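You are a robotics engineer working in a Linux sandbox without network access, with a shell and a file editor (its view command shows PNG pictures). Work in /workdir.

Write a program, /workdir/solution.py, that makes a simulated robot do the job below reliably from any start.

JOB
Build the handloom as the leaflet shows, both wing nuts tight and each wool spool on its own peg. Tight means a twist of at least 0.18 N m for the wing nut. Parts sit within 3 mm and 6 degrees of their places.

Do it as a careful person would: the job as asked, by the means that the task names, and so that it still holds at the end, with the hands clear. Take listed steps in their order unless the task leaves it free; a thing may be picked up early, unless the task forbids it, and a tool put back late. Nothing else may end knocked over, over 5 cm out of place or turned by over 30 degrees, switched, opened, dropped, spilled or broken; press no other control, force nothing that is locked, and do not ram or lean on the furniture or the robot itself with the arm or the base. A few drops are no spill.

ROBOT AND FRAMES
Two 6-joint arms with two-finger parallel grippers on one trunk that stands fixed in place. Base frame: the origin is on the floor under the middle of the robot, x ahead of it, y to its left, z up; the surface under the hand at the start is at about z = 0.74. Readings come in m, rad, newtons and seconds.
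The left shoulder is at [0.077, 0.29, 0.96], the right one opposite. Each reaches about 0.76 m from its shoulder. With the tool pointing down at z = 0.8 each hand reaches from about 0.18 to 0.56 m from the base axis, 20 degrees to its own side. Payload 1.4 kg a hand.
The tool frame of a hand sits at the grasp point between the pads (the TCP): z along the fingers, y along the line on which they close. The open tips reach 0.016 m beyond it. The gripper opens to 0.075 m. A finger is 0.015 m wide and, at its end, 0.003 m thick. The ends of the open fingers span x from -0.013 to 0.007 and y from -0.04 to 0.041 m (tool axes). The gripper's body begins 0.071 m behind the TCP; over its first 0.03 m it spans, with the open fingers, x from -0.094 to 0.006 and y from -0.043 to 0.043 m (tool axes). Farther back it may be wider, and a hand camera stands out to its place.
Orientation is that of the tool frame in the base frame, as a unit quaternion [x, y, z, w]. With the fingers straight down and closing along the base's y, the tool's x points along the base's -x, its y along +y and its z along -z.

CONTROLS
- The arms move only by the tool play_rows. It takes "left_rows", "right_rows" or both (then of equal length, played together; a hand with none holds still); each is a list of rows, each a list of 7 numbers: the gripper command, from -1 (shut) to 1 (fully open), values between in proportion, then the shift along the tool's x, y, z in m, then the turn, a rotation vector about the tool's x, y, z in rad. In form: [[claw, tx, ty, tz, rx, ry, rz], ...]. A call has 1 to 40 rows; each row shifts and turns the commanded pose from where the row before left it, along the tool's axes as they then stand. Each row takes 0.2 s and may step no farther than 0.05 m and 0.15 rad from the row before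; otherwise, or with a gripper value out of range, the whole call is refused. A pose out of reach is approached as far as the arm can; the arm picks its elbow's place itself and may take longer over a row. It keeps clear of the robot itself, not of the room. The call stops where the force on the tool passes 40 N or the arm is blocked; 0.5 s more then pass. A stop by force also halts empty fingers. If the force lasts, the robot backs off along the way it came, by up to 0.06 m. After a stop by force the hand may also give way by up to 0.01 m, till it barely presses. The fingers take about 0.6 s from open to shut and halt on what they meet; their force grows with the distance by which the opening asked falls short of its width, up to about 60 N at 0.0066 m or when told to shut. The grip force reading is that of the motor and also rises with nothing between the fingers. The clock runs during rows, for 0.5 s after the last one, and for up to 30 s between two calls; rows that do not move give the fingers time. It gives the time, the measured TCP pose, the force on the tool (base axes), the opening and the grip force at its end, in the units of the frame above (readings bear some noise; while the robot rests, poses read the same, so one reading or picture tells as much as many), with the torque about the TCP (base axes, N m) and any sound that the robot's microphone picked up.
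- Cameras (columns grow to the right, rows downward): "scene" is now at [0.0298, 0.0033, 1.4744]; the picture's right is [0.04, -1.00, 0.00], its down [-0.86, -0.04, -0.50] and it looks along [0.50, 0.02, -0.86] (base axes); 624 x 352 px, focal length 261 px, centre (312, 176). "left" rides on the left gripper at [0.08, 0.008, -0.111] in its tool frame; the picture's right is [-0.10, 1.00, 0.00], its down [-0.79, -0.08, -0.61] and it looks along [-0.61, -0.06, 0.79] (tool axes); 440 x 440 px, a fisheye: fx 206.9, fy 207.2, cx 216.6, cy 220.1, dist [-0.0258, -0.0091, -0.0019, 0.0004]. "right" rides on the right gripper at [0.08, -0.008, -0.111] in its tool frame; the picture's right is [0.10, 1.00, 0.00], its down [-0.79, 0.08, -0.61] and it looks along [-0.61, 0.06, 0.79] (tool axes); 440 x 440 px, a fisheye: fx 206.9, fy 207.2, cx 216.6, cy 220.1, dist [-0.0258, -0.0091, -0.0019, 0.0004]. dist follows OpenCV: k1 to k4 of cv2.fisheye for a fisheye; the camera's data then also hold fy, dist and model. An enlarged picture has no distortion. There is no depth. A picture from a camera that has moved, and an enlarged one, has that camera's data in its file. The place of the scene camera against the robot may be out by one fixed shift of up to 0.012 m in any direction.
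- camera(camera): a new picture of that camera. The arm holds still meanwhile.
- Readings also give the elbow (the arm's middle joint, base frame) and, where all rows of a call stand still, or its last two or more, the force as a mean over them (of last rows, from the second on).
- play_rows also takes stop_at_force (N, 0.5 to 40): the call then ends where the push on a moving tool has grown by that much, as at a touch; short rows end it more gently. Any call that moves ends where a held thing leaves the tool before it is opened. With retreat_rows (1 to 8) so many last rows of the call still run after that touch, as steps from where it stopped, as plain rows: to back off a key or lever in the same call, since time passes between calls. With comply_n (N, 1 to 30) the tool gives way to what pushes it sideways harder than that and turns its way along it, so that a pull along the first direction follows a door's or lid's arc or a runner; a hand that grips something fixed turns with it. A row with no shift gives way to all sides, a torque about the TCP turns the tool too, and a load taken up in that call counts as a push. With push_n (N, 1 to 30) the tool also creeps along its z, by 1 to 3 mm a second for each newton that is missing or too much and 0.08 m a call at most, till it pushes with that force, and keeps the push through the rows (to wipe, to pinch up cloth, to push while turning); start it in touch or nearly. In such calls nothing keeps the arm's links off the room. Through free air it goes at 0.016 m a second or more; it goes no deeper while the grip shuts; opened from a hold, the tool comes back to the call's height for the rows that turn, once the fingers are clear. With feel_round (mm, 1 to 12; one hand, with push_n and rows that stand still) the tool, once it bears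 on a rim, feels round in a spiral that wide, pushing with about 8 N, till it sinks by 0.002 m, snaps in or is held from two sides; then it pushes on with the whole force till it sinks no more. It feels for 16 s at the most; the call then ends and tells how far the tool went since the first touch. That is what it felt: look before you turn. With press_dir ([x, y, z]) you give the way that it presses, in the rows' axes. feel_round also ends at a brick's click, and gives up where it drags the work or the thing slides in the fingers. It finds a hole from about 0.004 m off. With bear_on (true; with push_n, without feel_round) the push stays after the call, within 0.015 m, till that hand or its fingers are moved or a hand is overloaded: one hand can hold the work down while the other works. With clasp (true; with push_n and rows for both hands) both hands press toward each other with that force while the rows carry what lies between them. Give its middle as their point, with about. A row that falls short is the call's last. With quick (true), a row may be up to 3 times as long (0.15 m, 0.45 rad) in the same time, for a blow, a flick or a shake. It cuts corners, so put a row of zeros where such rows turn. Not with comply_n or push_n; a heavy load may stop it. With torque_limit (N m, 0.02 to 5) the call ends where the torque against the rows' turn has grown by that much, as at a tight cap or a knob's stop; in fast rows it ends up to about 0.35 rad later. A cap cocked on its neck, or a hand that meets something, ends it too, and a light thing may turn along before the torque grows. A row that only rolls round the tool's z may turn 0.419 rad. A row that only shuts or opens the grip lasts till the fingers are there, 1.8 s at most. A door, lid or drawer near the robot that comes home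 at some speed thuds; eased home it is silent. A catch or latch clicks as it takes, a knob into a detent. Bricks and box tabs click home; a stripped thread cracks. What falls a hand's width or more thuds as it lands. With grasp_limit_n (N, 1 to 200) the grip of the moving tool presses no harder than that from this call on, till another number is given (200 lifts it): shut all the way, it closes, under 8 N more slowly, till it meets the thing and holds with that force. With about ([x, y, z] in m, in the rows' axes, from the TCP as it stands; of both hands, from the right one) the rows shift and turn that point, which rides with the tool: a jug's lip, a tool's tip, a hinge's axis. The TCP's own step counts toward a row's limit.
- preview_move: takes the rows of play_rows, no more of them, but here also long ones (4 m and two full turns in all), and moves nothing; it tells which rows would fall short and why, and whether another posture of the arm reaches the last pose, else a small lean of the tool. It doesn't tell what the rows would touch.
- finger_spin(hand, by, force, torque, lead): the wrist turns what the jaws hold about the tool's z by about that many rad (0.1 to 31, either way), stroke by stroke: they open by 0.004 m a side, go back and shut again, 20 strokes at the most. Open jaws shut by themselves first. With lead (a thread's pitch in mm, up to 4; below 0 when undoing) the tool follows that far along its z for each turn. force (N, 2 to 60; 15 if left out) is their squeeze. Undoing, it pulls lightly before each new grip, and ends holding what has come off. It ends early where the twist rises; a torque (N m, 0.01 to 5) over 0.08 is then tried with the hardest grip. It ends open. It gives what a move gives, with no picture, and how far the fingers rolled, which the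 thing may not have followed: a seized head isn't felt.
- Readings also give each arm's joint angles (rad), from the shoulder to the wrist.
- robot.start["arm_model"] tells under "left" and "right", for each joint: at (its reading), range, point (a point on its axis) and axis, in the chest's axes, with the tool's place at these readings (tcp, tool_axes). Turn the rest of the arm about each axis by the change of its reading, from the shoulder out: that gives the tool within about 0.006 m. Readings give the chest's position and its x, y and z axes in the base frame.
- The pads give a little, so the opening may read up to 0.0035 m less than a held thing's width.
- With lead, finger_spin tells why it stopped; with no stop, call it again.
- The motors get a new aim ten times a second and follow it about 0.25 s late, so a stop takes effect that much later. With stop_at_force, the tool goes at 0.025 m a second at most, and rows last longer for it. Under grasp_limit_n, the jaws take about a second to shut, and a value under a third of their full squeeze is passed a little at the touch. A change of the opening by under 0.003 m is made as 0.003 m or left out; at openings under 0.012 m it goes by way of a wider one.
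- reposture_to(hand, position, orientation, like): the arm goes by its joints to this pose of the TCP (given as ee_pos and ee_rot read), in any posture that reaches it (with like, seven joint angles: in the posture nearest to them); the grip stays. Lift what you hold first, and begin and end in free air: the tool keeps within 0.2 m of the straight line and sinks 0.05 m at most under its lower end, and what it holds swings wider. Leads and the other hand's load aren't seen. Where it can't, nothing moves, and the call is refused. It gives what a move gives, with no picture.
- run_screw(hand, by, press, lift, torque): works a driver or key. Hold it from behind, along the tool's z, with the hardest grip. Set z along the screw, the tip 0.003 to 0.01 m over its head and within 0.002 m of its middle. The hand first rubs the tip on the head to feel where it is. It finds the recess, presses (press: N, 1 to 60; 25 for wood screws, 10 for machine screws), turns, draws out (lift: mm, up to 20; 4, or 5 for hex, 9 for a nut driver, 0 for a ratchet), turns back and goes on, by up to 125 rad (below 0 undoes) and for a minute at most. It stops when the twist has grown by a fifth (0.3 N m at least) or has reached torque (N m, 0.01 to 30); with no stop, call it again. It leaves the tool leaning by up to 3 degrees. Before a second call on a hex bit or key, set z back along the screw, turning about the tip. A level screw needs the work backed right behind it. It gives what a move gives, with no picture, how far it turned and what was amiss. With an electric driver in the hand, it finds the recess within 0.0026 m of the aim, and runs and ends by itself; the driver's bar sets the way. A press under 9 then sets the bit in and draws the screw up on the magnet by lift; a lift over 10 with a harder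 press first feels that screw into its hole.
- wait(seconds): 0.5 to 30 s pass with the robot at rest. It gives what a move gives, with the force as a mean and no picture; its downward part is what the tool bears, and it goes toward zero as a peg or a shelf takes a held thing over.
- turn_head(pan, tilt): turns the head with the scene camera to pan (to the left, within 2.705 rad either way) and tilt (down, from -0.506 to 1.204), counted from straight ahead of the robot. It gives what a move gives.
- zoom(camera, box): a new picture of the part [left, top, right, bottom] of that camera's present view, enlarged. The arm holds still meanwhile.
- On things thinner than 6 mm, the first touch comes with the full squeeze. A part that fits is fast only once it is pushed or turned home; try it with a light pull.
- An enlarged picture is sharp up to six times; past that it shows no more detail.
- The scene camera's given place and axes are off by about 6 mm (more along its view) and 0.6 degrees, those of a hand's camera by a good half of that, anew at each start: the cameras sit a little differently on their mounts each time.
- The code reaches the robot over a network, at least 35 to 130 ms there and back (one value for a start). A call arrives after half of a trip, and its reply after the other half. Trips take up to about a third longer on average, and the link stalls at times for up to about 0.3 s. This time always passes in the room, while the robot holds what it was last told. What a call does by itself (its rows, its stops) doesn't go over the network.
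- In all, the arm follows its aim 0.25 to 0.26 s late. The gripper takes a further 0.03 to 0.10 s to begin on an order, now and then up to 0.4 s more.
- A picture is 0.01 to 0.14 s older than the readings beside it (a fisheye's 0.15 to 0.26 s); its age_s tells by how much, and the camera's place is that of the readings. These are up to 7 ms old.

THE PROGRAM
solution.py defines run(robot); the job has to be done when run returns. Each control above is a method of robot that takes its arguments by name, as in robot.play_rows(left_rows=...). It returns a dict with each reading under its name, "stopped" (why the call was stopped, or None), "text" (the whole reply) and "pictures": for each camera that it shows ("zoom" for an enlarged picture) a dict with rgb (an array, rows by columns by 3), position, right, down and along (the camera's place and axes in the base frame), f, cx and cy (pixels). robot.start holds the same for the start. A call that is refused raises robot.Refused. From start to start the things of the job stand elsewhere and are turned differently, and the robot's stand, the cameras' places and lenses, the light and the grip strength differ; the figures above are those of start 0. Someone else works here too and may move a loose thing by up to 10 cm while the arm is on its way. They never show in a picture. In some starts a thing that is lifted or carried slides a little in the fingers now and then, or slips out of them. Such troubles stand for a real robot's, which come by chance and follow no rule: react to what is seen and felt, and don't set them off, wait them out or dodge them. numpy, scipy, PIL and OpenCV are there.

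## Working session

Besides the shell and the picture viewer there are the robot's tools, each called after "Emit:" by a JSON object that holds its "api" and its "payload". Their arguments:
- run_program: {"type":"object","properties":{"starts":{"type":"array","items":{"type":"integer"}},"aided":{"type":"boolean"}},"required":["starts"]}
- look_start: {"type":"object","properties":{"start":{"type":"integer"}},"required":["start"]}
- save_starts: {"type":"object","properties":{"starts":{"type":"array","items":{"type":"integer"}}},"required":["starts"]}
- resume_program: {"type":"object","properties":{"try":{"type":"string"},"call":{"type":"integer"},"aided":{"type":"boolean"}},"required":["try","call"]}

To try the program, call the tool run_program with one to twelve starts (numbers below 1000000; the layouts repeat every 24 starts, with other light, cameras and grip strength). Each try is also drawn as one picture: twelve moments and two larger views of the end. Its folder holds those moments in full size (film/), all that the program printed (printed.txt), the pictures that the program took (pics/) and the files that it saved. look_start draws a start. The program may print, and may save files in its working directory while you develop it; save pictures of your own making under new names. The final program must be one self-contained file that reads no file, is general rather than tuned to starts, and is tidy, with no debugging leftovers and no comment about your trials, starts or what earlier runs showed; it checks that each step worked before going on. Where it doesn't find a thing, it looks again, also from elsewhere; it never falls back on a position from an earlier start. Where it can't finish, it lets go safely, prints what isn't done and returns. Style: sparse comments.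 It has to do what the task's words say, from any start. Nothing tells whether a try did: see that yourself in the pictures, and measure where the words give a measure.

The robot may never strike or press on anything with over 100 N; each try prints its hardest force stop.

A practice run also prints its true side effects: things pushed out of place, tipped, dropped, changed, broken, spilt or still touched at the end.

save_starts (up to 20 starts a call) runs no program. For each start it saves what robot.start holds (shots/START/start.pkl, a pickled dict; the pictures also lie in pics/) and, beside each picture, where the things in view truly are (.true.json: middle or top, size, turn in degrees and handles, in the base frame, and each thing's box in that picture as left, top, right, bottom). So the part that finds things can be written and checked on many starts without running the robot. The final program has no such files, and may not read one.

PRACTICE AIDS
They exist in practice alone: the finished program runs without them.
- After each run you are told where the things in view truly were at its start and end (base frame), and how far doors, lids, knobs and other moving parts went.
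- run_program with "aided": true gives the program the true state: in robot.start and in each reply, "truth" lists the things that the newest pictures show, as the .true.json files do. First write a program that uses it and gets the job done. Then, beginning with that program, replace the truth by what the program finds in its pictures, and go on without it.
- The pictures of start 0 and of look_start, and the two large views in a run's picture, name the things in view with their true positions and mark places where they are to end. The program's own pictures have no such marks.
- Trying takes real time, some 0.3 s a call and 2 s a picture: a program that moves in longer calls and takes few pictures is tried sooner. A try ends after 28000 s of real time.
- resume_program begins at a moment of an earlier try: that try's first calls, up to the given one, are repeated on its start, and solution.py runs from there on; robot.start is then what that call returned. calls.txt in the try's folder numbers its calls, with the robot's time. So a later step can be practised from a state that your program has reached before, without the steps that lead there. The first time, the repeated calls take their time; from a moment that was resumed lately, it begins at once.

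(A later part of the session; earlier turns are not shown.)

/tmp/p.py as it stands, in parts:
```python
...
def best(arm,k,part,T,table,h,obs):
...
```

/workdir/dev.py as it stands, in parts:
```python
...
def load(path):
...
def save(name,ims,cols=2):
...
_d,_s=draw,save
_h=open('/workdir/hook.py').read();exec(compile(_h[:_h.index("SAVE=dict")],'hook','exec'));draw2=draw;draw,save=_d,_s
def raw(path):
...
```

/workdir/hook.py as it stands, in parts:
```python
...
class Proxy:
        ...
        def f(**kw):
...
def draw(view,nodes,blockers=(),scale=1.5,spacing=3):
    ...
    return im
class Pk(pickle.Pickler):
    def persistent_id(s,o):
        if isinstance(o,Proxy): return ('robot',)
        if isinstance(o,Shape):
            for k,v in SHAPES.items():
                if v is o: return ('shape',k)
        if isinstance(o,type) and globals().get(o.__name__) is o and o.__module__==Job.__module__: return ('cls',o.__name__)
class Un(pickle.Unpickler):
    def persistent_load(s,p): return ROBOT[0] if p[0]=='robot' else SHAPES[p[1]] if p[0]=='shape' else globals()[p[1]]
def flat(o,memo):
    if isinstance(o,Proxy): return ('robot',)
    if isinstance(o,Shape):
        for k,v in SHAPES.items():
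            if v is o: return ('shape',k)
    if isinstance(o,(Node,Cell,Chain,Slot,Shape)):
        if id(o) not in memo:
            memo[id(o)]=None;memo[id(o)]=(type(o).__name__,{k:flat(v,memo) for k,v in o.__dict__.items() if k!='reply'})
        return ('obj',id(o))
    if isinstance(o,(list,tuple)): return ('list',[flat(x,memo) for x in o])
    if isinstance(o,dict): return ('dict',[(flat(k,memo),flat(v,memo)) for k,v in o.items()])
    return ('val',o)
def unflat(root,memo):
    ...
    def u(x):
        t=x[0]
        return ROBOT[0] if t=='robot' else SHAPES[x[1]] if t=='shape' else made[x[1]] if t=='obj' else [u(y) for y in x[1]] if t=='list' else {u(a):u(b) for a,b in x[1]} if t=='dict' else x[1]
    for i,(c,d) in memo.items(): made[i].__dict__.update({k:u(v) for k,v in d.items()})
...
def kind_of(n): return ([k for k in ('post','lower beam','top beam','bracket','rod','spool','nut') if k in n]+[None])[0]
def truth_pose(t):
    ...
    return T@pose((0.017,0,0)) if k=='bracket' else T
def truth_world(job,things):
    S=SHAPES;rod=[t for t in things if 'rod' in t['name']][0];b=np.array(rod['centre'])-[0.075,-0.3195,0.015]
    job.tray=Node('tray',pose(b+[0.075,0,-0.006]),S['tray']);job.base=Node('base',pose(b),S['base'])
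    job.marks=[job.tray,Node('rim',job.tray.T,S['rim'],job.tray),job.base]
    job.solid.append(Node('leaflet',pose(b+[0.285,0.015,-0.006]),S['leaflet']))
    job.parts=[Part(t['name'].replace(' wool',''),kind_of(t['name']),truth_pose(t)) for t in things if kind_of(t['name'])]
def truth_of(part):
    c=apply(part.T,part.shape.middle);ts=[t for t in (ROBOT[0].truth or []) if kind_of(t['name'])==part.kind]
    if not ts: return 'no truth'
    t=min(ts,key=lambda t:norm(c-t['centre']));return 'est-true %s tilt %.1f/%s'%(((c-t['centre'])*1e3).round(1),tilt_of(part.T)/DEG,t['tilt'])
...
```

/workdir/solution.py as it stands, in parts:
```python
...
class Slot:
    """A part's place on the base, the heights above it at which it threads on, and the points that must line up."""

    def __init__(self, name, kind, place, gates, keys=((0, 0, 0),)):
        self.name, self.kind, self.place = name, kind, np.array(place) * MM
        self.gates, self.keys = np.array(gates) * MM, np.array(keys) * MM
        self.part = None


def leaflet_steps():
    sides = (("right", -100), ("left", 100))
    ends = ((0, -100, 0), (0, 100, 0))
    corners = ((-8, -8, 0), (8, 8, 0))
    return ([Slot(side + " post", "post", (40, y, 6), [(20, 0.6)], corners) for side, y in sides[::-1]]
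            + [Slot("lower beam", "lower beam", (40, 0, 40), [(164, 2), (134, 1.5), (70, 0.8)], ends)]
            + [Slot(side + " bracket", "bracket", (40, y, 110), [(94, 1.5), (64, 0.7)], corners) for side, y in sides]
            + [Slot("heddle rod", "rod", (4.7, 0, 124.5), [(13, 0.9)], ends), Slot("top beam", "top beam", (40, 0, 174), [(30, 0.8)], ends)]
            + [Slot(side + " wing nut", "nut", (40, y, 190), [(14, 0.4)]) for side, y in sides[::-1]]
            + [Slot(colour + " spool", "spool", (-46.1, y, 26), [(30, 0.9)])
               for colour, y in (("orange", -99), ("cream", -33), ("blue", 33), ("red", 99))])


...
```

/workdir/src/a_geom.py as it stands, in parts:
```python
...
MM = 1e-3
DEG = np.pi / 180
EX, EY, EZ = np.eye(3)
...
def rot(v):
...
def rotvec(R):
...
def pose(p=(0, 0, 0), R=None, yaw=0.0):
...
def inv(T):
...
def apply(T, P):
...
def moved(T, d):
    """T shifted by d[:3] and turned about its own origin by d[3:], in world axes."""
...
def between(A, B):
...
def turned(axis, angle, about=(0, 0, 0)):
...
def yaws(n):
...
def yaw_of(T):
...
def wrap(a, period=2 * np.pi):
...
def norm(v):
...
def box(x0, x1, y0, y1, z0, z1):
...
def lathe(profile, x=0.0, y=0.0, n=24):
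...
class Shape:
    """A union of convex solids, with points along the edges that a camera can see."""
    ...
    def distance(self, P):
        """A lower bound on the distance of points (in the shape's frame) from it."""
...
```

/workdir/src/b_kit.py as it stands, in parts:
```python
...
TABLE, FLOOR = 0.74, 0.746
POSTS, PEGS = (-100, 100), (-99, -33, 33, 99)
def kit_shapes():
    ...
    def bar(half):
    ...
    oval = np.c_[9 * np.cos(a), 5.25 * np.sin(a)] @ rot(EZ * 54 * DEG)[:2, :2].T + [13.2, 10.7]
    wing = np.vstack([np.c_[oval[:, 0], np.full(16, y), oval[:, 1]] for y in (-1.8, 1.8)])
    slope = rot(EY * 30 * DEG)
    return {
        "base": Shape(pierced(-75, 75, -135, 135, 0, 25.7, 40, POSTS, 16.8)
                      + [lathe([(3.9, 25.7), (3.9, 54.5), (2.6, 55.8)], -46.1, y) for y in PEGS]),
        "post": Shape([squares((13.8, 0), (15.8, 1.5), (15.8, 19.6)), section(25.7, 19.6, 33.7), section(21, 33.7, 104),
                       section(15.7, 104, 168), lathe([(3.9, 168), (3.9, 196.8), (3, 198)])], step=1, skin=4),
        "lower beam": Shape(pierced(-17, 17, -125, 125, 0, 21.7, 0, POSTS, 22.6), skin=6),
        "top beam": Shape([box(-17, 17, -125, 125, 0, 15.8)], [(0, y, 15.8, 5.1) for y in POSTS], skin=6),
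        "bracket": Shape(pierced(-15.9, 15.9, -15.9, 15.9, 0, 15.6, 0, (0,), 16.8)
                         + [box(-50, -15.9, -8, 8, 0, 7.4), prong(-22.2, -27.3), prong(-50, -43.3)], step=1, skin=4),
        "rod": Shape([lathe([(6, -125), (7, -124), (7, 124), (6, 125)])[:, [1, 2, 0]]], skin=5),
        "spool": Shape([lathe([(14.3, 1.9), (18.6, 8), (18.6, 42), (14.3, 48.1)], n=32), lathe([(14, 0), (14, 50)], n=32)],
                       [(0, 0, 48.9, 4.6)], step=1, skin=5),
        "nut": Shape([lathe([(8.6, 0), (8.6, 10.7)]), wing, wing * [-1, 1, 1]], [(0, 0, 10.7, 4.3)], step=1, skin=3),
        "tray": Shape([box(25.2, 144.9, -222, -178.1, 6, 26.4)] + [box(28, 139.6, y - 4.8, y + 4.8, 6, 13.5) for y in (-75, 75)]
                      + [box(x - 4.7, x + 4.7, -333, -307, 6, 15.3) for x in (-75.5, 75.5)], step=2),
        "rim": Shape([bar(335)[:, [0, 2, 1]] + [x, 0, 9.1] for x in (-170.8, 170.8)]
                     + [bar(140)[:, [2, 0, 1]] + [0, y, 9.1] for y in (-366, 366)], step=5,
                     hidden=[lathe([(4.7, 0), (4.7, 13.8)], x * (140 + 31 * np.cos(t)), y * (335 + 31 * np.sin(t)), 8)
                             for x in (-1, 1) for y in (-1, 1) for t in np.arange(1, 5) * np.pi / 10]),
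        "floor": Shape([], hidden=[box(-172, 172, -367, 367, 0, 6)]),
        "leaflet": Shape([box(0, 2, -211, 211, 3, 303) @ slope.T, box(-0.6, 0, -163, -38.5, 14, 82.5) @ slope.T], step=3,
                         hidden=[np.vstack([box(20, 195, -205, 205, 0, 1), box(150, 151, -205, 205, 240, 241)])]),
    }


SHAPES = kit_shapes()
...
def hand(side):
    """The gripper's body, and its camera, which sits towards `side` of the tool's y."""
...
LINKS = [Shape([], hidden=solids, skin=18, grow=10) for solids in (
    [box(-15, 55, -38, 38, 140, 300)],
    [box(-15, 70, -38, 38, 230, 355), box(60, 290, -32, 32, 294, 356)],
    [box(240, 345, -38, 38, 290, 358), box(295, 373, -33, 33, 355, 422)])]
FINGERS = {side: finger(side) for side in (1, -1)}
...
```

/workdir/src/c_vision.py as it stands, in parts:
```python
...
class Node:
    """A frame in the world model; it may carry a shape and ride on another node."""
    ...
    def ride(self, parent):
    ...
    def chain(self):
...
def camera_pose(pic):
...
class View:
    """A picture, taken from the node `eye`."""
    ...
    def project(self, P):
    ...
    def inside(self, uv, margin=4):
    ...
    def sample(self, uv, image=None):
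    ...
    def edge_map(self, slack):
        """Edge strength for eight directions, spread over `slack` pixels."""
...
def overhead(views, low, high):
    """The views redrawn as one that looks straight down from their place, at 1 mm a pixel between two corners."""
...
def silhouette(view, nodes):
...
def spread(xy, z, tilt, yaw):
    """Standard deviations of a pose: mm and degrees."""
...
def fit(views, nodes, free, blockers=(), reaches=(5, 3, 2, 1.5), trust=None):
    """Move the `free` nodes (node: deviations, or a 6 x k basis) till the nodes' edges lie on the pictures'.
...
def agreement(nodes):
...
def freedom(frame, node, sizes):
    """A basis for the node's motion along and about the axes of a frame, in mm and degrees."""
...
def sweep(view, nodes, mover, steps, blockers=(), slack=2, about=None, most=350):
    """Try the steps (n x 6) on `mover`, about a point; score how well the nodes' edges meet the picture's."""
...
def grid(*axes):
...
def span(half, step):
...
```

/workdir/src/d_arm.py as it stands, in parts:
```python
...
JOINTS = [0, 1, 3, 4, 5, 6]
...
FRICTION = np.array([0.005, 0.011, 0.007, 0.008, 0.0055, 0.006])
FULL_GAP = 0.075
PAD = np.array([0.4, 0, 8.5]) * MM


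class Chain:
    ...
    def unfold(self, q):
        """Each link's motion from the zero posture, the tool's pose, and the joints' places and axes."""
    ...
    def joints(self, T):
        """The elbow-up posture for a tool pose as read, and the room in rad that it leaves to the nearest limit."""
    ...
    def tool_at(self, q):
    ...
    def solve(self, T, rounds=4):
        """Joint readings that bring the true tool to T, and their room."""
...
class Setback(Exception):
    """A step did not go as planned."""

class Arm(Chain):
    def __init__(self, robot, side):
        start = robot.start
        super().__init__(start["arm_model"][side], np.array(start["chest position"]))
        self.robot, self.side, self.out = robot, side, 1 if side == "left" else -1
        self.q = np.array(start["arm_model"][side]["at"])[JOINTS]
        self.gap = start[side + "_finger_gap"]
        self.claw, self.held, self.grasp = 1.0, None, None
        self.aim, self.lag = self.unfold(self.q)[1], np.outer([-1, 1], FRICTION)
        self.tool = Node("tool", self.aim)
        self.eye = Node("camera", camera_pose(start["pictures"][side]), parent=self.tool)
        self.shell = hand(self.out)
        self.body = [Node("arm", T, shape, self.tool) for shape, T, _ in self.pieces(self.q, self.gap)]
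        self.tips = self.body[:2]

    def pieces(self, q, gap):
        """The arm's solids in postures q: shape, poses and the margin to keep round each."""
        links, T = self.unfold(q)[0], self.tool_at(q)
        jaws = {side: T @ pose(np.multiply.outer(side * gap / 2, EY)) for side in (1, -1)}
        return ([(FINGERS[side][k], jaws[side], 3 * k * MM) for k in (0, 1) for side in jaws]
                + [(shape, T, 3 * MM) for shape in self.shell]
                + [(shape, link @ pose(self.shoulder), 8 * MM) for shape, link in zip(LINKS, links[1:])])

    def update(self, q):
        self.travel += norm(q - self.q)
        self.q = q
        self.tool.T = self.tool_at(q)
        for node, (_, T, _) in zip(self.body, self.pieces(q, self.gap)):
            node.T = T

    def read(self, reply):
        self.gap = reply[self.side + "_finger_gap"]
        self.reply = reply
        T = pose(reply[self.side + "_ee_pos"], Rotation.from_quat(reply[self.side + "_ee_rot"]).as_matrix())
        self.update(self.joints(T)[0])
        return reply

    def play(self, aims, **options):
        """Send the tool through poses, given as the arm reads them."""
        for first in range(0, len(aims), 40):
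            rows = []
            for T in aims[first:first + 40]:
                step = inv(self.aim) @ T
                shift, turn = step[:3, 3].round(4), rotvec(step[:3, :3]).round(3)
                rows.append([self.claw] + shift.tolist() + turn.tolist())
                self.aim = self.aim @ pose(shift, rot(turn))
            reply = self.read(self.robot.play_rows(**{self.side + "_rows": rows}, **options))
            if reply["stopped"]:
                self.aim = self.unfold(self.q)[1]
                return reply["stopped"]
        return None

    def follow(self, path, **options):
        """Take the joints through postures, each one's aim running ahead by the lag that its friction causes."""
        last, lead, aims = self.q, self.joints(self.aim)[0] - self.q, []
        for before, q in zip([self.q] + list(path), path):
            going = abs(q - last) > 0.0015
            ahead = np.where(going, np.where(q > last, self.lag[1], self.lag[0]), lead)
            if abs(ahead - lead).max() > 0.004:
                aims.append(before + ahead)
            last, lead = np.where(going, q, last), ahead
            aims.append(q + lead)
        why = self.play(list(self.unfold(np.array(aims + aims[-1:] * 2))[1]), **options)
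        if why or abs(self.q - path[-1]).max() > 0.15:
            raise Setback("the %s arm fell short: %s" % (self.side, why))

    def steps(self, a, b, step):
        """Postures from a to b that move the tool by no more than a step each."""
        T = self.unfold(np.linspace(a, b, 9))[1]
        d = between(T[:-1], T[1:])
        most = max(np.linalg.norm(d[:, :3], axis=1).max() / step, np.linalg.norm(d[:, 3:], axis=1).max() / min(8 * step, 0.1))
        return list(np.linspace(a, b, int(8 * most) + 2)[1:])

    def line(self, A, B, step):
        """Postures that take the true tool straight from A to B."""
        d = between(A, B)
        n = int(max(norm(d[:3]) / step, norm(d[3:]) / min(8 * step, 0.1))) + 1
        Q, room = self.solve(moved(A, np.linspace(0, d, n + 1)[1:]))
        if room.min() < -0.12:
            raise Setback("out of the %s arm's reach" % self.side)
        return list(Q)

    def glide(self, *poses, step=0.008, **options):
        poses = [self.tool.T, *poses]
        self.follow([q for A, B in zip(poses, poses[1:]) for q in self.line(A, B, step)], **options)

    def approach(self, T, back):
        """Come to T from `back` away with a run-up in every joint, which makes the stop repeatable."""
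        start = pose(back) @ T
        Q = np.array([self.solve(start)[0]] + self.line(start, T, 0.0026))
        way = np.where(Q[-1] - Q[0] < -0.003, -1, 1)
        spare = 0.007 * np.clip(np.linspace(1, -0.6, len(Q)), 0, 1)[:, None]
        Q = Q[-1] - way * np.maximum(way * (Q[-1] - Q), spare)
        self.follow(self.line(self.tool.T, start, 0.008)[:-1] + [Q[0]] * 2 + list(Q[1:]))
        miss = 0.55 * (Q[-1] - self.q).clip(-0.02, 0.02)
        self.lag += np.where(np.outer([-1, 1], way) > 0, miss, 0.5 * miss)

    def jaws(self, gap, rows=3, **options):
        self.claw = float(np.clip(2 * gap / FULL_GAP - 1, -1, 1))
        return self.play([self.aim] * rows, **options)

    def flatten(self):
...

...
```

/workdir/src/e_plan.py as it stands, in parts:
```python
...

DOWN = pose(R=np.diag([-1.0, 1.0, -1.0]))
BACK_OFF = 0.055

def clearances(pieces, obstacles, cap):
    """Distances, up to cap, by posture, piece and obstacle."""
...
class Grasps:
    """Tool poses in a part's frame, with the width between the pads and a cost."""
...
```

View /workdir/v/a.png

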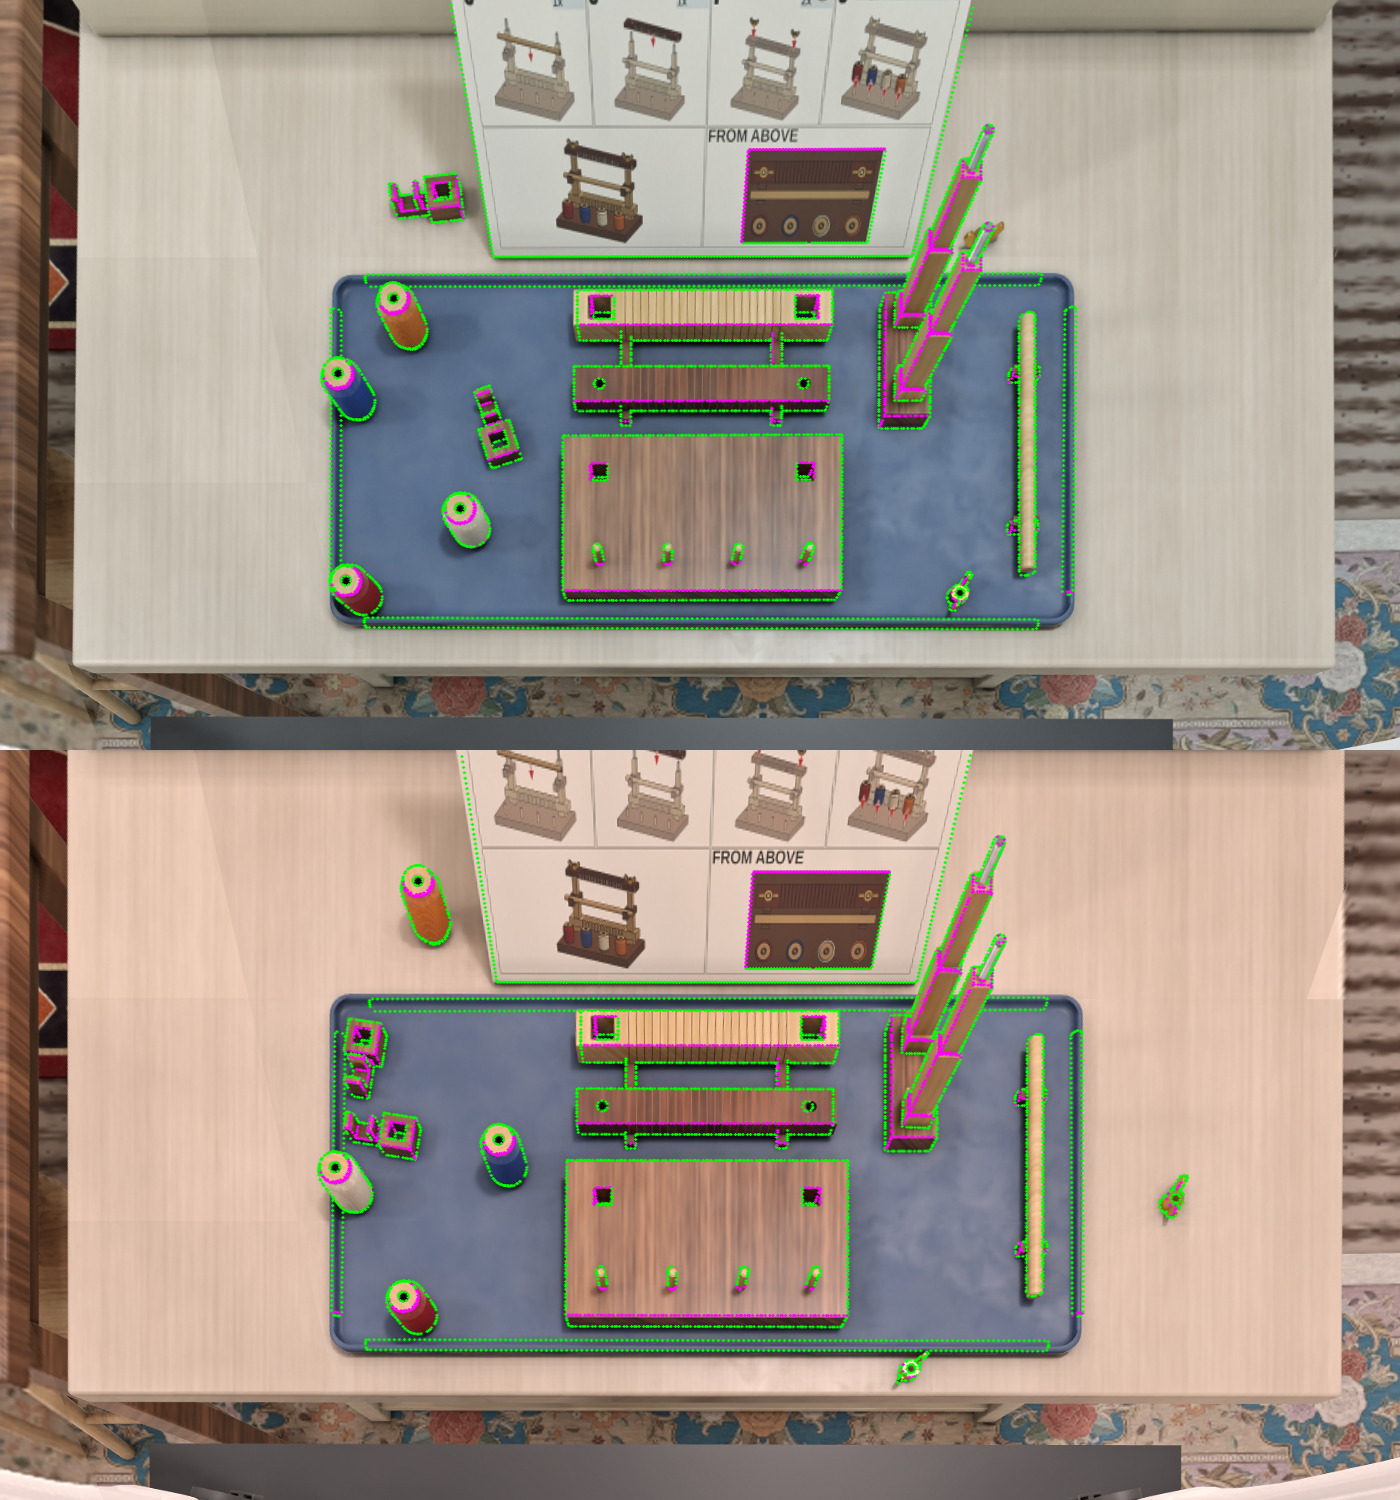

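```bash
cd /workdir && python3 - <<'EOF'
import re
def sub(path, a, b):
    s=open(path).read(); assert s.count(a)==1,(path,a,s.count(a)); open(path,'w').write(s.replace(a,b))
sub('src/b_kit.py','"tray": Shape([box(25.2','"racks": Shape([box(25.2')
sub('src/b_kit.py','''                      + [box(x - 4.7, x + 4.7, -333''','''                       + [box(x - 4.7, x + 4.7, -333''')
sub('src/b_kit.py','"rim": Shape([bar','"tray": Shape([bar')
sub('src/b_kit.py','''                     + [bar(140)''','''                      + [bar(140)''')
sub('src/b_kit.py','''                     hidden=[lathe([(4.7, 0)''','''                      hidden=[lathe([(4.7, 0)''')
sub('src/b_kit.py','''                             for x in (-1, 1) for y''','''                              for x in (-1, 1) for y''')

s=open('src/d_arm.py').read()
s=s[:s.index('class Arm(Chain):')]+'''class Arm(Chain):
    def __init__(self, robot, side):
        start = robot.start
        super().__init__(start["arm_model"][side], np.array(start["chest position"]))
        self.robot, self.side, self.out = robot, side, 1 if side == "left" else -1
        self.q = np.array(start["arm_model"][side]["at"])[JOINTS]
        self.gap, self.twist = start[side + "_finger_gap"], 0.0
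        self.claw, self.held, self.grasp, self.parked = 1.0, None, None, False
        self.aim, self.lag, self.rising = self.unfold(self.q)[1], np.outer([-1, 1], FRICTION), np.ones(6, bool)
        self.home = pose((0.12, 0.6 * self.out, 1.0), yaw=1.2 * self.out) @ DOWN
        self.tool = Node("tool", self.aim)
        self.eye = Node("camera", camera_pose(start["pictures"][side]), parent=self.tool)
        self.shell = hand(self.out)
        self.body = [Node("arm", T, shape, self.tool) for shape, T, _ in self.pieces(self.q, self.gap)]
        self.tips = self.body[:2]

    def hand_pieces(self, T, gap):
        """The hand's solids at tool poses T: shape, poses and the margin to keep round each."""
        jaws = {side: T @ pose(np.multiply.outer(side * np.minimum(gap, FULL_GAP) / 2, EY)) for side in (1, -1)}
        return ([(FINGERS[side][k], jaws[side], 3 * k * MM) for k in (0, 1) for side in jaws]
                + [(shape, T, 3 * MM) for shape in self.shell])

    def pieces(self, q, gap):
        links = [(shape, link @ pose(self.shoulder), 8 * MM) for shape, link in zip(LINKS, self.unfold(q)[0][1:])]
        return self.hand_pieces(self.tool_at(q), gap) + links

    def update(self, q):
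        self.travel += norm(q - self.q)
        self.q = q
        self.tool.T = self.tool_at(q)
        for node, (_, T, _) in zip(self.body, self.pieces(q, self.gap)):
            node.T = T

    def read(self, reply):
        self.gap, self.twist = reply[self.side + "_finger_gap"], reply[self.side + "_moment"][2]
        T = pose(reply[self.side + "_ee_pos"], Rotation.from_quat(reply[self.side + "_ee_rot"]).as_matrix())
        self.update(self.joints(T)[0])
        return reply["stopped"]

    def go_home(self):
        turn = Rotation.from_matrix(self.home[:3, :3]).as_quat()
        self.read(self.robot.reposture_to(hand=self.side, position=self.home[:3, 3].tolist(), orientation=turn.tolist()))
        self.aim, self.parked = self.home, True

    def play(self, aims, **options):
        """Send the tool through poses, given as the arm reads them; gives the reason if it was stopped."""
        rows = []
        for T in aims:
            d = between(self.aim, T)
            n = int(max(norm(d[:3]) / 0.045, norm(d[3:]) / 0.14)) + 1
            for stop in moved(self.aim, np.linspace(0, d, n + 1)[1:]):
                step = inv(self.aim) @ stop
                shift, turn = step[:3, 3].round(4), rotvec(step[:3, :3]).round(3)
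                rows.append([self.claw] + shift.tolist() + turn.tolist())
                self.aim = self.aim @ pose(shift, rot(turn))
        for first in range(0, len(rows), 40):
            why = self.read(self.robot.play_rows(**{self.side + "_rows": rows[first:first + 40]}, **options))
            if why:
                self.aim = self.unfold(self.q)[1]
                return why
        return None

    def follow(self, path):
        """Take the joints through postures, each one's aim running ahead by the lag that its friction causes."""
        last, lead, aims = self.q, self.joints(self.aim)[0] - self.q, []
        for before, q in zip([self.q] + list(path), path):
            going = abs(q - last) > 0.0015
            self.rising = np.where(going, q > last, self.rising)
            ahead = np.where(going, np.where(self.rising, self.lag[1], self.lag[0]), lead)
            if abs(ahead - lead).max() > 0.004:
                aims.append(before + ahead)
            last, lead = np.where(going, q, last), ahead
            aims.append(q + lead)
        why = self.play(list(self.unfold(np.array(aims + aims[-1:] * 2))[1]))
        if why or abs(self.q - path[-1]).max() > 0.2:
            raise Setback("the %s arm fell short: %s" % (self.side, why))

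    def arrive(self, path):
        """Follow a path that ends in free air, and learn the joints' lag from where they stop."""
        self.follow(path)
        miss = 0.55 * (path[-1] - self.q).clip(-0.02, 0.02)
        self.lag += np.where([~self.rising, self.rising], miss, 0.5 * miss)

    def steps(self, a, b, step):
        """Postures from a to b that move the tool by no more than a step each."""
        T = self.unfold(np.linspace(a, b, 9))[1]
        d = between(T[:-1], T[1:])
        most = max(np.linalg.norm(d[:, :3], axis=1).max() / step, np.linalg.norm(d[:, 3:], axis=1).max() / 0.1)
        return list(np.linspace(a, b, int(8 * most) + 2)[1:])

    def postures(self, poses):
        Q, room = self.solve(poses)
        if room.min() < -0.12:
            raise Setback("out of the %s arm's reach" % self.side)
        return list(Q)

    def line(self, A, B, step):
        """Postures that take the true tool straight from A to B."""
        d = between(A, B)
        n = int(max(norm(d[:3]) / step, norm(d[3:]) / min(8 * step, 0.1))) + 1
        return self.postures(moved(A, np.linspace(0, d, n + 1)[1:]))

    def glide(self, T, step):
        self.follow(self.line(self.tool.T, T, step))

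    def approach(self, T, back):
        """Come to T from `back` away with a run-up in every joint, which makes the stop repeatable."""
        start = pose(back) @ T
        Q = np.array([self.solve(start)[0]] + self.line(start, T, 0.0026))
        way = np.where(Q[-1] - Q[0] < -0.003, -1, 1)
        spare = 0.007 * np.clip(np.linspace(1, -0.6, len(Q)), 0, 1)[:, None]
        Q = Q[-1] - way * np.maximum(way * (Q[-1] - Q), spare)
        self.arrive(self.line(self.tool.T, start, 0.008)[:-1] + [Q[0]] * 2 + list(Q[1:]))

    def jaws(self, gap, rows=2, **options):
        self.claw = float(np.clip(2 * gap / FULL_GAP - 1, -1, 1))
        self.play([self.aim] * rows, **options)

    def flatten(self):
        """The pads keep the held part centred and square; it can only slide and swing in their plane."""
        slid = pose(-PAD) @ self.held.local @ self.grasp @ pose(PAD)
        slid = pose(slid[:3, 3] * [1, 0, 1], rot(rotvec(slid[:3, :3]) * EY))
        self.held.local = pose(PAD) @ slid @ pose(-PAD) @ inv(self.grasp)

    def pictures(self, *foci):
        """A view from the hand's camera, and an enlarged one round each set of points."""
        views = [View(self.robot.camera(camera=self.side)["pictures"][self.side], self.eye)]
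        for focus in foci:
            uv = views[0].project(focus).clip(40, 400)
            half = np.clip(np.ptp(uv, axis=0).max() / 2 + 10, 45, 120)
            middle = ((uv.min(0) + uv.max(0)) / 2).clip(25 + half, 415 - half)
            frame = np.r_[middle - half, middle + half].astype(int).tolist()
            views.append(View(self.robot.zoom(camera=self.side, box=frame)["pictures"]["zoom"], self.eye))
        return views
'''
s=s.replace('PAD = np.array([0.4, 0, 8.5]) * MM\n','PAD = np.array([0.4, 0, 8.5]) * MM\nDOWN = pose(R=np.diag([-1.0, 1.0, -1.0]))\n')
open('src/d_arm.py','w').write(s)
sub('src/e_plan.py','DOWN = pose(R=np.diag([-1.0, 1.0, -1.0]))\n','')
open('src/c_vision.py','a').write('''

def hunt(views, node, poses, frame, tries, blockers):
    """Try a node at some poses, each with small steps along and about a frame's axes (mm, degrees); keep the best."""
    found = []
    for node.T in poses:
        steps = tries @ freedom(frame, node, 1).T
        score = np.mean([sweep(v, [node], node, steps, blockers, 3 if v.dist is None else 1) for v in views], 0)
        score -= 0.004 * np.linalg.norm(tries, axis=1)
        found.append((score.max(), moved(node.T, steps[score.argmax()])))
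    node.T = max(found, key=lambda f: f[0])[1]
''')
EOF
cat > src/g_survey.py <<'EOF'


# ---------------------------------------------------------------- finding things

LEVELS = TABLE + np.array([0, 6, 13.7, 31.7]) * MM


def patch(middle, x, y, step):
    return middle + grid(span(x, step), span(y, step), [0])


def refine(view, node, known):
    """Fit one thing to a view; gives how sure the match is."""
    family = [node] + [n for n in known if node in n.chain()[1:]]
    fit([view], family, {node: spread(4, 0.01, 0.01, 6)}, known, (5, 4, 2, 1.5))
    return agreement(family)


def search(view, node, stances, spots, known, slack=2):
    """Try a thing in each stance at each spot; gives the likeliest poses with their scores."""
    rest = copy.copy(view)
    rest.maps = {slack: view.edge_map(slack) * (1 - cv2.dilate(silhouette(view, known), np.ones((3, 3))))}
    cells = np.unique(np.floor(spots[:, :2] / 0.16), axis=0, return_inverse=True)[1].ravel()
    found = []
    for group in (spots[cells == k] for k in np.unique(cells)):
        for stance in stances:
            node.T = pose(group.mean(0)) @ stance
            score = sweep(rest, [node], node, np.c_[group - group.mean(0), 0 * group], slack=slack, most=110)
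            found.append((score.max(), pose(group[score.argmax()]) @ stance))
    return sorted(found, key=lambda f: -f[0])[:6]


class Scene:
    """What stands on the table."""

    def __init__(self):
        self.tray, self.base, self.leaflet = (Node(name, np.eye(4), SHAPES[name]) for name in ("tray", "base", "leaflet"))
        self.racks, self.floor = (Node(name, np.eye(4), SHAPES[name], self.tray) for name in ("racks", "floor"))
        self.marks = [self.tray, self.racks, self.base]
        self.parts, self.slots = [], leaflet_steps()
        self.white = np.ones(3)

    def loose(self):
        return [part for part in self.parts if part.parent is None]

    def seat(self, part, slot):
        """Enter a part as fitted, in the nearest of the poses that its slot allows."""
        seats = self.base.T @ slot.seats
        part.T = seats[np.linalg.norm(between(seats, part.T[None])[:, 3:], axis=1).argmin()]
        part.ride(self.base)
        part.slot, slot.part = slot, part

    def lose(self, part):
        self.parts.remove(part)
        if part.slot:
            part.slot.part = None

    def locate(self, view, node, spots, turn, step, known):
        """Keep a large thing where it still matches, else search for it."""
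        was, things = node.T, known + self.marks + self.parts
        if node.p.any() and refine(view, node, things) > 0.6:
            return
        found = []
        for _, node.T in search(view, node, turned(EZ, span(turn, step) * DEG), spots, known, 4):
            found.append((refine(view, node, things), node.T))
        sure, node.T = max(found, key=lambda f: f[0])
        if sure < 0.3:
            node.T = was
            raise Setback("the %s is not to be seen" % node.name)

    def settle(self, view, part):
        """Slide a part along the line of sight onto the lowest surface where it has room."""
        T, P = part.T, apply(part.T, part.shape.skin)
        middle, bottom = P.mean(0), P[:, 2].min()
        sole = ((0.7 * P + 0.3 * middle) * [1, 1, 0] + (bottom + 2.5 * MM) * EZ)[P[:, 2] < bottom + 1.5 * MM]
        sight = middle - view.eye.p
        for level in LEVELS:
            shift = sight * (level - bottom) / sight[2]
            part.T = pose(shift) @ T
            if all(n.shape.distance(apply(inv(n.T), sole + shift)).min() > 0 for n in (self.floor, self.racks, self.base)):
                break
        return clearances([(part.shape, part.T[None], 0)], self.marks + self.parts, 0.0).min() > -4 * MM

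    def likely_spots(self, view, known):
        """Places on the table where the picture holds edges that nothing known accounts for."""
        edges = (view.edge_map(2).max(0) > 0.5) & (cv2.dilate(silhouette(view, known), np.ones((9, 9))) == 0)
        density = cv2.blur(edges.astype(np.float32), (41, 41))
        spots = apply(self.tray.T, patch([0.1, 0, FLOOR - TABLE], 0.315, 0.6, 0.003))
        uv = view.project(spots + 0.015 * EZ)
        return spots[view.inside(uv) & (view.sample(uv, density)[:, 0] > 0.12)]

    def find(self, view, kind, hands):
        """Look for one more part of a kind, in the rack or lying about."""
        part, known = Part(kind, np.eye(4)), hands + self.marks + self.parts + [self.leaflet]
        found = [(0, None)]
        for x in (0.049, 0.121) if kind.name == "post" else ():
            part.T = self.tray.T @ pose((x, -0.2, 0.007))
            if all(norm(part.p - other.p) > 0.02 for other in self.parts):
                found.append((refine(view, part, known), part.T))
        for stances in kind.stances:
            if max(f[0] for f in found) > 0.7:
                break
            for score, part.T in search(view, part, stances, self.likely_spots(view, known), known):
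                refine(view, part, known)
                if self.settle(view, part):
                    found.append(((2 * refine(view, part, known) + score) / 3, part.T))
        sure, T = max(found, key=lambda f: f[0])
        self.note("   find", kind.name, "%.2f" % sure, T if T is None else T[:3, 3])
        if sure > 0.57:
            part.T = T
            self.parts.append(part)
        return sure > 0.57

    def find_missing(self, view, hands):
        for kind in KINDS.values():
            while sum(part.kind is kind for part in self.parts) < kind.count and self.find(view, kind, hands):
                if kind.name == "spool":
                    self.parts[-1].colour = self.colour(view, self.parts[-1])
        spools = [part for part in self.parts if part.kind.name == "spool"]
        if spools:
            apart = [[norm(spool.colour - wool) for wool in WOOL.values()] for spool in spools]
            for i, k in zip(*linear_sum_assignment(apart)):
                spools[i].name = list(WOOL)[k] + " spool"

    def colour(self, view, spool):
        P = spool.shape.skin[abs(spool.shape.skin[:, 2] - 0.025) < 0.012]
        eye = apply(inv(spool.T), view.eye.p)
        P = apply(spool.T, P[P[:, :2] @ eye[:2] > 0.011 * norm(eye[:2])])
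        rgb = np.median(view.sample(view.project(P)), axis=0) / self.white
        return rgb / rgb.sum()

    def update(self, view, hands):
        """Bring the model up to date from a view of the whole table."""
        first = not self.leaflet.p.any()
        self.locate(view, self.tray, patch([0.46, -0.03, TABLE], 0.16, 0.2, 0.004), 6, 1, hands)
        middle = apply(self.tray.T, [-0.075, 0, FLOOR - TABLE])
        self.locate(view, self.base, patch(middle, 0.11, 0.11, 0.004), 30, 3, hands + [self.tray])
        if first:
            flat = spread(9, 0.01, 0.01, 1)
            fit([view], self.marks, {view.eye.parent: spread(0.1, 8, 0.6, 0.01), self.tray: flat, self.base: flat}, self.marks)
            self.locate(view, self.leaflet, patch(apply(self.tray.T, [0.22, 0, 0]), 0.08, 0.1, 0.004), 20, 2, self.marks)
            beside = apply(self.tray.T, grid(span(0.15, 0.01), [-0.42, 0.42], [0]))
            self.white = np.median(view.sample(view.project(beside)), axis=0)
        for part in [part for part in self.parts if part.parent in (None, self.base)]:
            was = part.T
            refine(view, part, hands + self.marks + self.parts)
            if part.points > 15 and part.match < 0.5:
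                self.note("   lost", part.name, "%.2f %d" % (part.match, part.points))
                self.lose(part)
            elif part.slot:
                part.T = was
        self.find_missing(view, hands)
EOF
cat > src/f_parts.py <<'EOF'


# ---------------------------------------------------------------- how the parts lie, how they are held and where they go

LEANS = np.arange(-20, 66, 7.5)
WOOL = {"red": (0.60, 0.19, 0.21), "blue": (0.16, 0.27, 0.57), "cream": (0.33, 0.34, 0.33), "orange": (0.53, 0.31, 0.16)}


def grip(point, yaw, lean):
    """The tool's pose with its pads at a point (mm), headed and leaned by so many degrees."""
    return pose(np.array(point) * MM, yaw=yaw * DEG) @ turned(EY, -lean * DEG) @ DOWN @ pose(-PAD)


def low(z, lean):
    return z + 2.4 * abs(np.sin(2 * lean * DEG))


class Kind:
    """A sort of part: its order of symmetry about z, the ways it can lie and its grasps."""

    def __init__(self, name, count, order, rests, *grasps):
        self.name, self.count, self.shape = name, count, SHAPES[name]
        rows = [(grip(point, yaw, lean), width * MM, cost) for family in grasps for point, yaw, lean, width, cost in family]
        self.grasps = Grasps(self.shape, *(np.array(column) for column in zip(*rows)))
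        self.same = yaws(order)
        if name == "rod":
            self.same = (turned(EY, span(45, 15) * DEG)[:, None] @ self.same).reshape(-1, 4, 4)
        self.stances = [self.resting(rot(np.array(turn) * DEG), np.arange(0, full, step)) for turn, full, step in rests]

    def resting(self, R, headings):
        """Poses that lay the part, turned by R and then to each heading, on z = 0 with its middle over the origin."""
        return turned(EZ, headings * DEG) @ pose(-np.r_[(R @ self.shape.middle)[:2], (self.shape.corners @ R[2]).min()], R)


UP = (0, 0, 0)
KINDS = {kind.name: kind for kind in (
    Kind("post", 2, 4, [], [((0, 0, 150), 0, a, 15.7, abs(a - 25) / 100) for a in np.arange(-20, 81, 10)]),
    Kind("lower beam", 1, 2, [(UP, 180, 3)],
         [((0, y, low(9, a)), 90, a, 34, (y / 90) ** 2) for y in range(-105, 106, 15) for a in LEANS]),
    Kind("top beam", 1, 2, [(UP, 180, 3)],
         [((0, y, low(6, a)), 90, a, 34, (y / 90) ** 2) for y in range(-75, 76, 25) for a in LEANS]),
    Kind("rod", 1, 2, [(UP, 180, 3)], [((0, y, low(-1, a)), 90, a, 14, (y / 70) ** 2) for y in range(-60, 61, 20) for a in LEANS]),
    Kind("spool", 4, 24, [(UP, 1, 1)], [((0, 0, z), 0, a, 37, abs(z - 30) / 40) for z in (28, 36) for a in LEANS]),
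    Kind("bracket", 2, 1, [(UP, 360, 15)], [((0, 0, low(8, a)), yaw, a, 32, 0) for yaw in (0, 180) for a in LEANS],
         [((-46.5, 0, low(10, a)), yaw, a, 16, 1) for yaw in (0, 180) for a in LEANS]),
    Kind("nut", 2, 2, [(UP, 180, 18)], [((0, 0, low(7.8, a)), 0, a, 17, 0) for a in LEANS],
         [((0, 0, 13.5), 90, a, 41, 1) for a in LEANS]))}


class Part(Node):
    def __init__(self, kind, T):
        super().__init__(kind.name, T, kind.shape)
        self.kind, self.slot, self.colour, self.tight = kind, None, None, False

    def corners(self):
        return apply(self.T, self.shape.corners)


class Slot:
    """A part's place on the base, the heights above it at which it threads on, and the points that must line up."""

    def __init__(self, name, kind, place, gates, keys=((0, 0, 0),)):
        self.name, self.kind, self.part = name, KINDS[kind], None
        self.seats = pose(np.array(place) * MM) @ (yaws(24) if kind == "nut" else self.kind.same)
        self.gates, self.keys = np.array(gates) * MM, np.array(keys) * MM
        self.top = self.gates[0, 0] + 0.018

    def suits(self, part):
        return part.kind is self.kind and part.slot is None and part.name in (self.kind.name, self.name)

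    def done(self):
        return self.part is not None and (self.part.tight or self.kind.name != "nut")


def leaflet_steps():
    sides = (("right", -100), ("left", 100))
    ends = ((0, -100, 0), (0, 100, 0))
    corners = ((-8, -8, 0), (8, 8, 0))
    return ([Slot(side + " post", "post", (40, y, 6.5), [(19.5, 0.9)], corners) for side, y in sides[::-1]]
            + [Slot("lower beam", "lower beam", (40, 0, 41.3), [(163, 2.5), (134, 2), (70, 1.1)], ends)]
            + [Slot(side + " bracket", "bracket", (40, y, 111), [(93.5, 2), (64, 0.9)], corners) for side, y in sides]
            + [Slot("heddle rod", "rod", (4.7, 0, 125.4), [(13, 1.1)], ends)]
            + [Slot("top beam", "top beam", (40, 0, 175.6), [(29, 1.1)], ends)]
            + [Slot(side + " wing nut", "nut", (40, y, 200), [(4.5, 0.7)]) for side, y in sides[::-1]]
            + [Slot(colour + " spool", "spool", (-46.1, y, 25.7), [(30, 1.1)]) for colour, y in zip(WOOL, PEGS[::-1])])
EOF
python3 - <<'EOF'
s=open('/workdir/hook.py').read()
a=s.index("def truth_world"); b=s.index("def truth_of")
s=s[:a]+'''def truth_world(job,things):
    rod=[t for t in things if 'rod' in t['name']][0];b=np.array(rod['centre'])-[0.075,-0.3195,0.015]
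    job.tray.T=pose(b+[0.075,0,-0.006]);job.base.T=pose(b);job.leaflet.T=pose(b+[0.273,0,-0.006]);job.parts=[]
    for t in things:
        if kind_of(t['name']):
            p=Part(KINDS[kind_of(t['name'])],truth_pose(t));job.parts.append(p)
            if p.name=='spool': p.name=t['name'].replace(' wool','');p.colour=np.array(WOOL[p.name.split()[0]])
'''+s[b:]
s=s.replace("==part.kind]","==part.kind.name]")
s=s.replace("""            if v is o: return ('shape',k)
    if isinstance(o,(Node""","""            if v is o: return ('shape',k)
    if isinstance(o,Kind): return ('kind',o.name)
    if isinstance(o,(Node""")
s=s.replace("if t=='shape' else made","if t=='shape' else KINDS[x[1]] if t=='kind' else made")
a=s.index("class Pk("); b=s.index("def flat(")
s=s[:a]+s[b:]
open('/workdir/hook.py','w').write(s)
EOF
cat > /tmp/sv.py <<'EOF'
from dev import *
Scene.note=lambda s,*a: VERB and print(*[x*1e3 if isinstance(x,np.ndarray) else x for x in a])
VERB=len(sys.argv)<4
ims=[]
for s in map(int,sys.argv[1:]):
    sc,big,truth=pickle.load(open(f'mos/{s}.pkl','rb'));t0=time.time()
    mid=dict(big,rgb=cv2.resize(big['rgb'],None,fx=.5,fy=.5,interpolation=cv2.INTER_AREA),f=big['f']/2,cx=big['cx']/2,cy=big['cy']/2)
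    eye=Node('head',camera_pose(big));view=overhead([View(mid,eye)],np.array([0.15,-0.74]),np.array([0.9,0.66]))
    S=Scene();sures=[];S.note=lambda *a:sures.append(a[2])
    S.update(view,[])
    rod=[t for t in truth if 'rod' in t['name']][0];off=np.array(rod['centre'])-[0,-0.3195,0.021]-S.tray.p
    print('==',s,'%.1f s'%(time.time()-t0),np.array([n.match for n in S.marks]),'leaflet %.2f'%S.leaflet.match,apply(inv(S.tray.T),S.leaflet.p)*1e3,'%.0f'%(yaw_of(S.leaflet.T)/DEG),'off',off*1e3,len(S.parts),' '.join(sures))
    txt=[]
    for p in S.parts:
        c=apply(p.T,p.shape.middle)+off;t=min([t for t in truth if kind_of(t['name'])==p.kind.name],key=lambda t:norm(c-t['centre']))
        e=wrap(yaw_of(p.T)-yaw_of(truth_pose(t)),2*np.pi/{'post':4,'bracket':1}.get(p.kind.name,2))/DEG*(p.kind.name!='spool')
        txt.append('%s %.0f/%.0f%s'%(p.name[:3],norm(c-t['centre'])*1e3,e,' WRONG' if p.kind.name=='spool' and p.name[:3]!=t['name'][:3] else ''))
    print('  ',' | '.join(txt))
    ims.append(draw(view,S.marks+S.parts+[S.leaflet],S.marks+S.parts,scale=1))
save('a',ims[:2],1)
EOF
(./py /tmp/sv.py 0 1 2 3 5 7 > /tmp/a.txt 2>&1 & ./py /tmp/sv.py 9 11 13 14 17 19 22 > /tmp/b.txt 2>&1; wait); cat /tmp/a.txt /tmp/b.txt
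```

```text
== 0 18.7 s [0.79 0.55 0.81] leaflet 0.46 [213.55  11.25   0.  ] -1 off [ 0.29  5.12 -0.  ] 13 0.85 0.75 0.90 0.89 0.90 0.90 0.90 0.74 0.73 0.84 0.81 0.78 0.77
   pos 4/0 | pos 4/-1 | low 4/0 | top 4/0 | rod 6/0 | red 3/0 | ora 3/-0 | cre 4/-0 | blu 3/-0 | bra 1/1 | bra 3/-0 | nut 5/0 | nut 5/1
== 1 17.5 s [0.75 0.52 0.8 ] leaflet 0.49 [222.18 -27.67  -0.  ] -0 off [ 2.83 -3.33 -0.  ] 13 0.84 0.82 0.91 0.88 0.89 0.88 0.83 0.82 0.79 0.87 0.84 0.83 0.74
   pos 2/0 | pos 2/0 | low 2/1 | top 1/1 | rod 3/1 | red 2/0 | blu 2/-0 | cre 2/-0 | ora 3/-0 | bra 3/1 | bra 2/0 | nut 2/0 | nut 4/1
== 2 18.8 s [0.63 0.65 0.89] leaflet 0.74 [234.2   -3.99   0.  ] 2 off [ -5.61 -18.15  -0.  ] 13 0.80 0.76 0.91 0.85 0.89 0.88 0.86 0.85 0.70 0.88 0.83 0.78 0.74
   pos 3/-0 | pos 4/-0 | low 4/0 | top 3/0 | rod 3/1 | red 6/0 | cre 4/0 | blu 3/-0 | ora 2/-0 | bra 4/1 | bra 6/0 | nut 3/0 | nut 4/0
== 3 15.0 s [0.65 0.54 0.8 ] leaflet 0.50 [205.01  -3.81  -0.  ] -4 off [-9.51  2.5   0.  ] 13 0.82 0.78 0.82 0.84 0.91 0.89 0.87 0.83 0.80 0.83 0.78 0.83 0.77
   pos 3/1 | pos 3/0 | low 2/-0 | top 1/-0 | rod 5/-0 | ora 5/-0 | cre 6/-0 | blu 7/0 | red 3/-0 | bra 2/-0 | bra 3/-1 | nut 4/-0 | nut 4/-1
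== 5 18.1 s [0.78 0.53 0.78] leaflet 0.53 [226.56 -12.16  -0.  ] -5 off [-2.01  2.56  0.  ] 13 0.85 0.86 0.87 0.88 0.89 0.88 0.86 0.76 0.74 0.84 0.80 0.78 0.76
   pos 1/-1 | pos 1/-1 | low 4/-1 | top 4/-1 | rod 1/-1 | red 7/0 | cre 8/-0 | blu 7/0 | ora 5/-0 | bra 6/-0 | bra 7/-0 | nut 3/-0 | nut 4/-1
== 7 20.4 s [0.61 0.54 0.84] leaflet 0.43 [231.8  -13.98   0.  ] 2 off [-9.3   7.11  0.  ] 12 0.67 0.65 0.82 0.56 0.86 0.88 0.86 0.89 0.84 0.84 0.78 0.79 0.73
   pos 4/-4 | pos 6/-3 | low 3/-1 | rod 322/89 | ora 5/0 | cre 6/-0 | red 7/0 | blu 5/-0 | bra 4/-1 | bra 7/-1 | nut 4/-1 | nut 8/10
== 9 17.1 s [0.57 0.61 0.83] leaflet 0.37 [197.63   0.21  -0.  ] -0 off [-29.25   0.44   0.  ] 13 0.69 0.68 0.81 0.88 0.87 0.90 0.83 0.79 0.73 0.80 0.79 0.75 0.74
   pos 2/-1 | pos 3/-3 | low 2/-0 | top 1/-0 | rod 1/-1 | red 3/-0 | blu 4/0 | ora 11/-0 | cre 5/-0 | bra 4/-0 | bra 6/0 | nut 4/-0 | nut 5/-0
== 11 16.6 s [0.7  0.49 0.89] leaflet 0.41 [215.22 -25.33  -0.  ] 4 off [ 18.23 -13.57  -0.  ] 13 0.84 0.80 0.87 0.88 0.86 0.88 0.86 0.85 0.78 0.82 0.82 0.81 0.78
   pos 6/1 | pos 7/1 | low 4/1 | top 3/1 | rod 7/1 | red 2/0 | cre 2/0 | blu 3/0 | ora 5/0 | bra 2/2 | bra 1/1 | nut 8/1 | nut 11/1
== 13 18.4 s [0.79 0.52 0.87] leaflet 0.53 [198.01  -0.74   0.  ] -0 off [12.79 -5.91 -0.  ] 12 0.86 0.84 0.93 0.87 0.88 0.85 0.85 0.76 0.75 0.88 0.81 0.76 0.54
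   pos 3/-0 | pos 1/-1 | low 1/-0 | top 2/-0 | rod 2/0 | ora 4/0 | cre 6/0 | red 7/0 | blu 5/-0 | bra 3/-0 | bra 3/-0 | nut 2/-0
== 14 17.6 s [0.65 0.65 0.8 ] leaflet 0.35 [209.92  19.21  -0.  ] -3 off [ 4.02 -0.   -0.  ] 13 0.79 0.85 0.90 0.89 0.89 0.89 0.87 0.78 0.75 0.86 0.80 0.72 0.69
   pos 3/0 | pos 3/0 | low 3/0 | top 3/0 | rod 4/0 | red 3/-0 | cre 3/-0 | blu 3/-0 | ora 4/-0 | bra 2/0 | bra 2/1 | nut 3/-1 | nut 4/0
== 17 20.1 s [0.63 0.49 0.64] leaflet 0.61 [226.8   -2.31   0.  ] 1 off [-13.95  13.68   0.  ] 13 0.83 0.79 0.86 0.75 0.89 0.89 0.83 0.80 0.76 0.87 0.79 0.83 0.77
   pos 3/1 | pos 4/1 | low 4/0 | top 269/-0 | rod 5/-1 | ora 6/0 | blu 9/-0 | red 8/0 | cre 9/-0 | bra 6/-1 | bra 5/-1 | nut 9/-1 | nut 6/8
== 19 17.3 s [0.7  0.41 0.74] leaflet 0.35 [215.84 -32.06  -0.  ] 2 off [19.37 11.34 -0.  ] 13 0.84 0.84 0.91 0.89 0.87 0.87 0.88 0.86 0.84 0.86 0.80 0.79 0.78
   pos 2/-1 | pos 3/-0 | low 2/-0 | top 3/-0 | rod 1/0 | ora 8/0 | cre 7/0 | blu 7/0 | red 6/-0 | bra 4/-0 | bra 2/-0 | nut 5/-0 | nut 1/-0
== 22 17.1 s [0.77 0.43 0.62] leaflet 0.45 [214.8   35.64   0.  ] -4 off [-12.71  -2.97  -0.  ] 13 0.84 0.81 0.87 0.83 0.88 0.88 0.78 0.77 0.74 0.86 0.81 0.78 0.77
   pos 5/-1 | pos 4/-1 | low 3/-0 | top 1/-0 | rod 6/-0 | ora 3/0 | red 6/0 | blu 5/-0 | cre 6/-0 | bra 3/0 | bra 5/0 | nut 5/-0 | nut 5/-1
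```

```bash
cd /workdir && ./py /tmp/sv.py 7 17 >/dev/null
```

```text
(no output)
```

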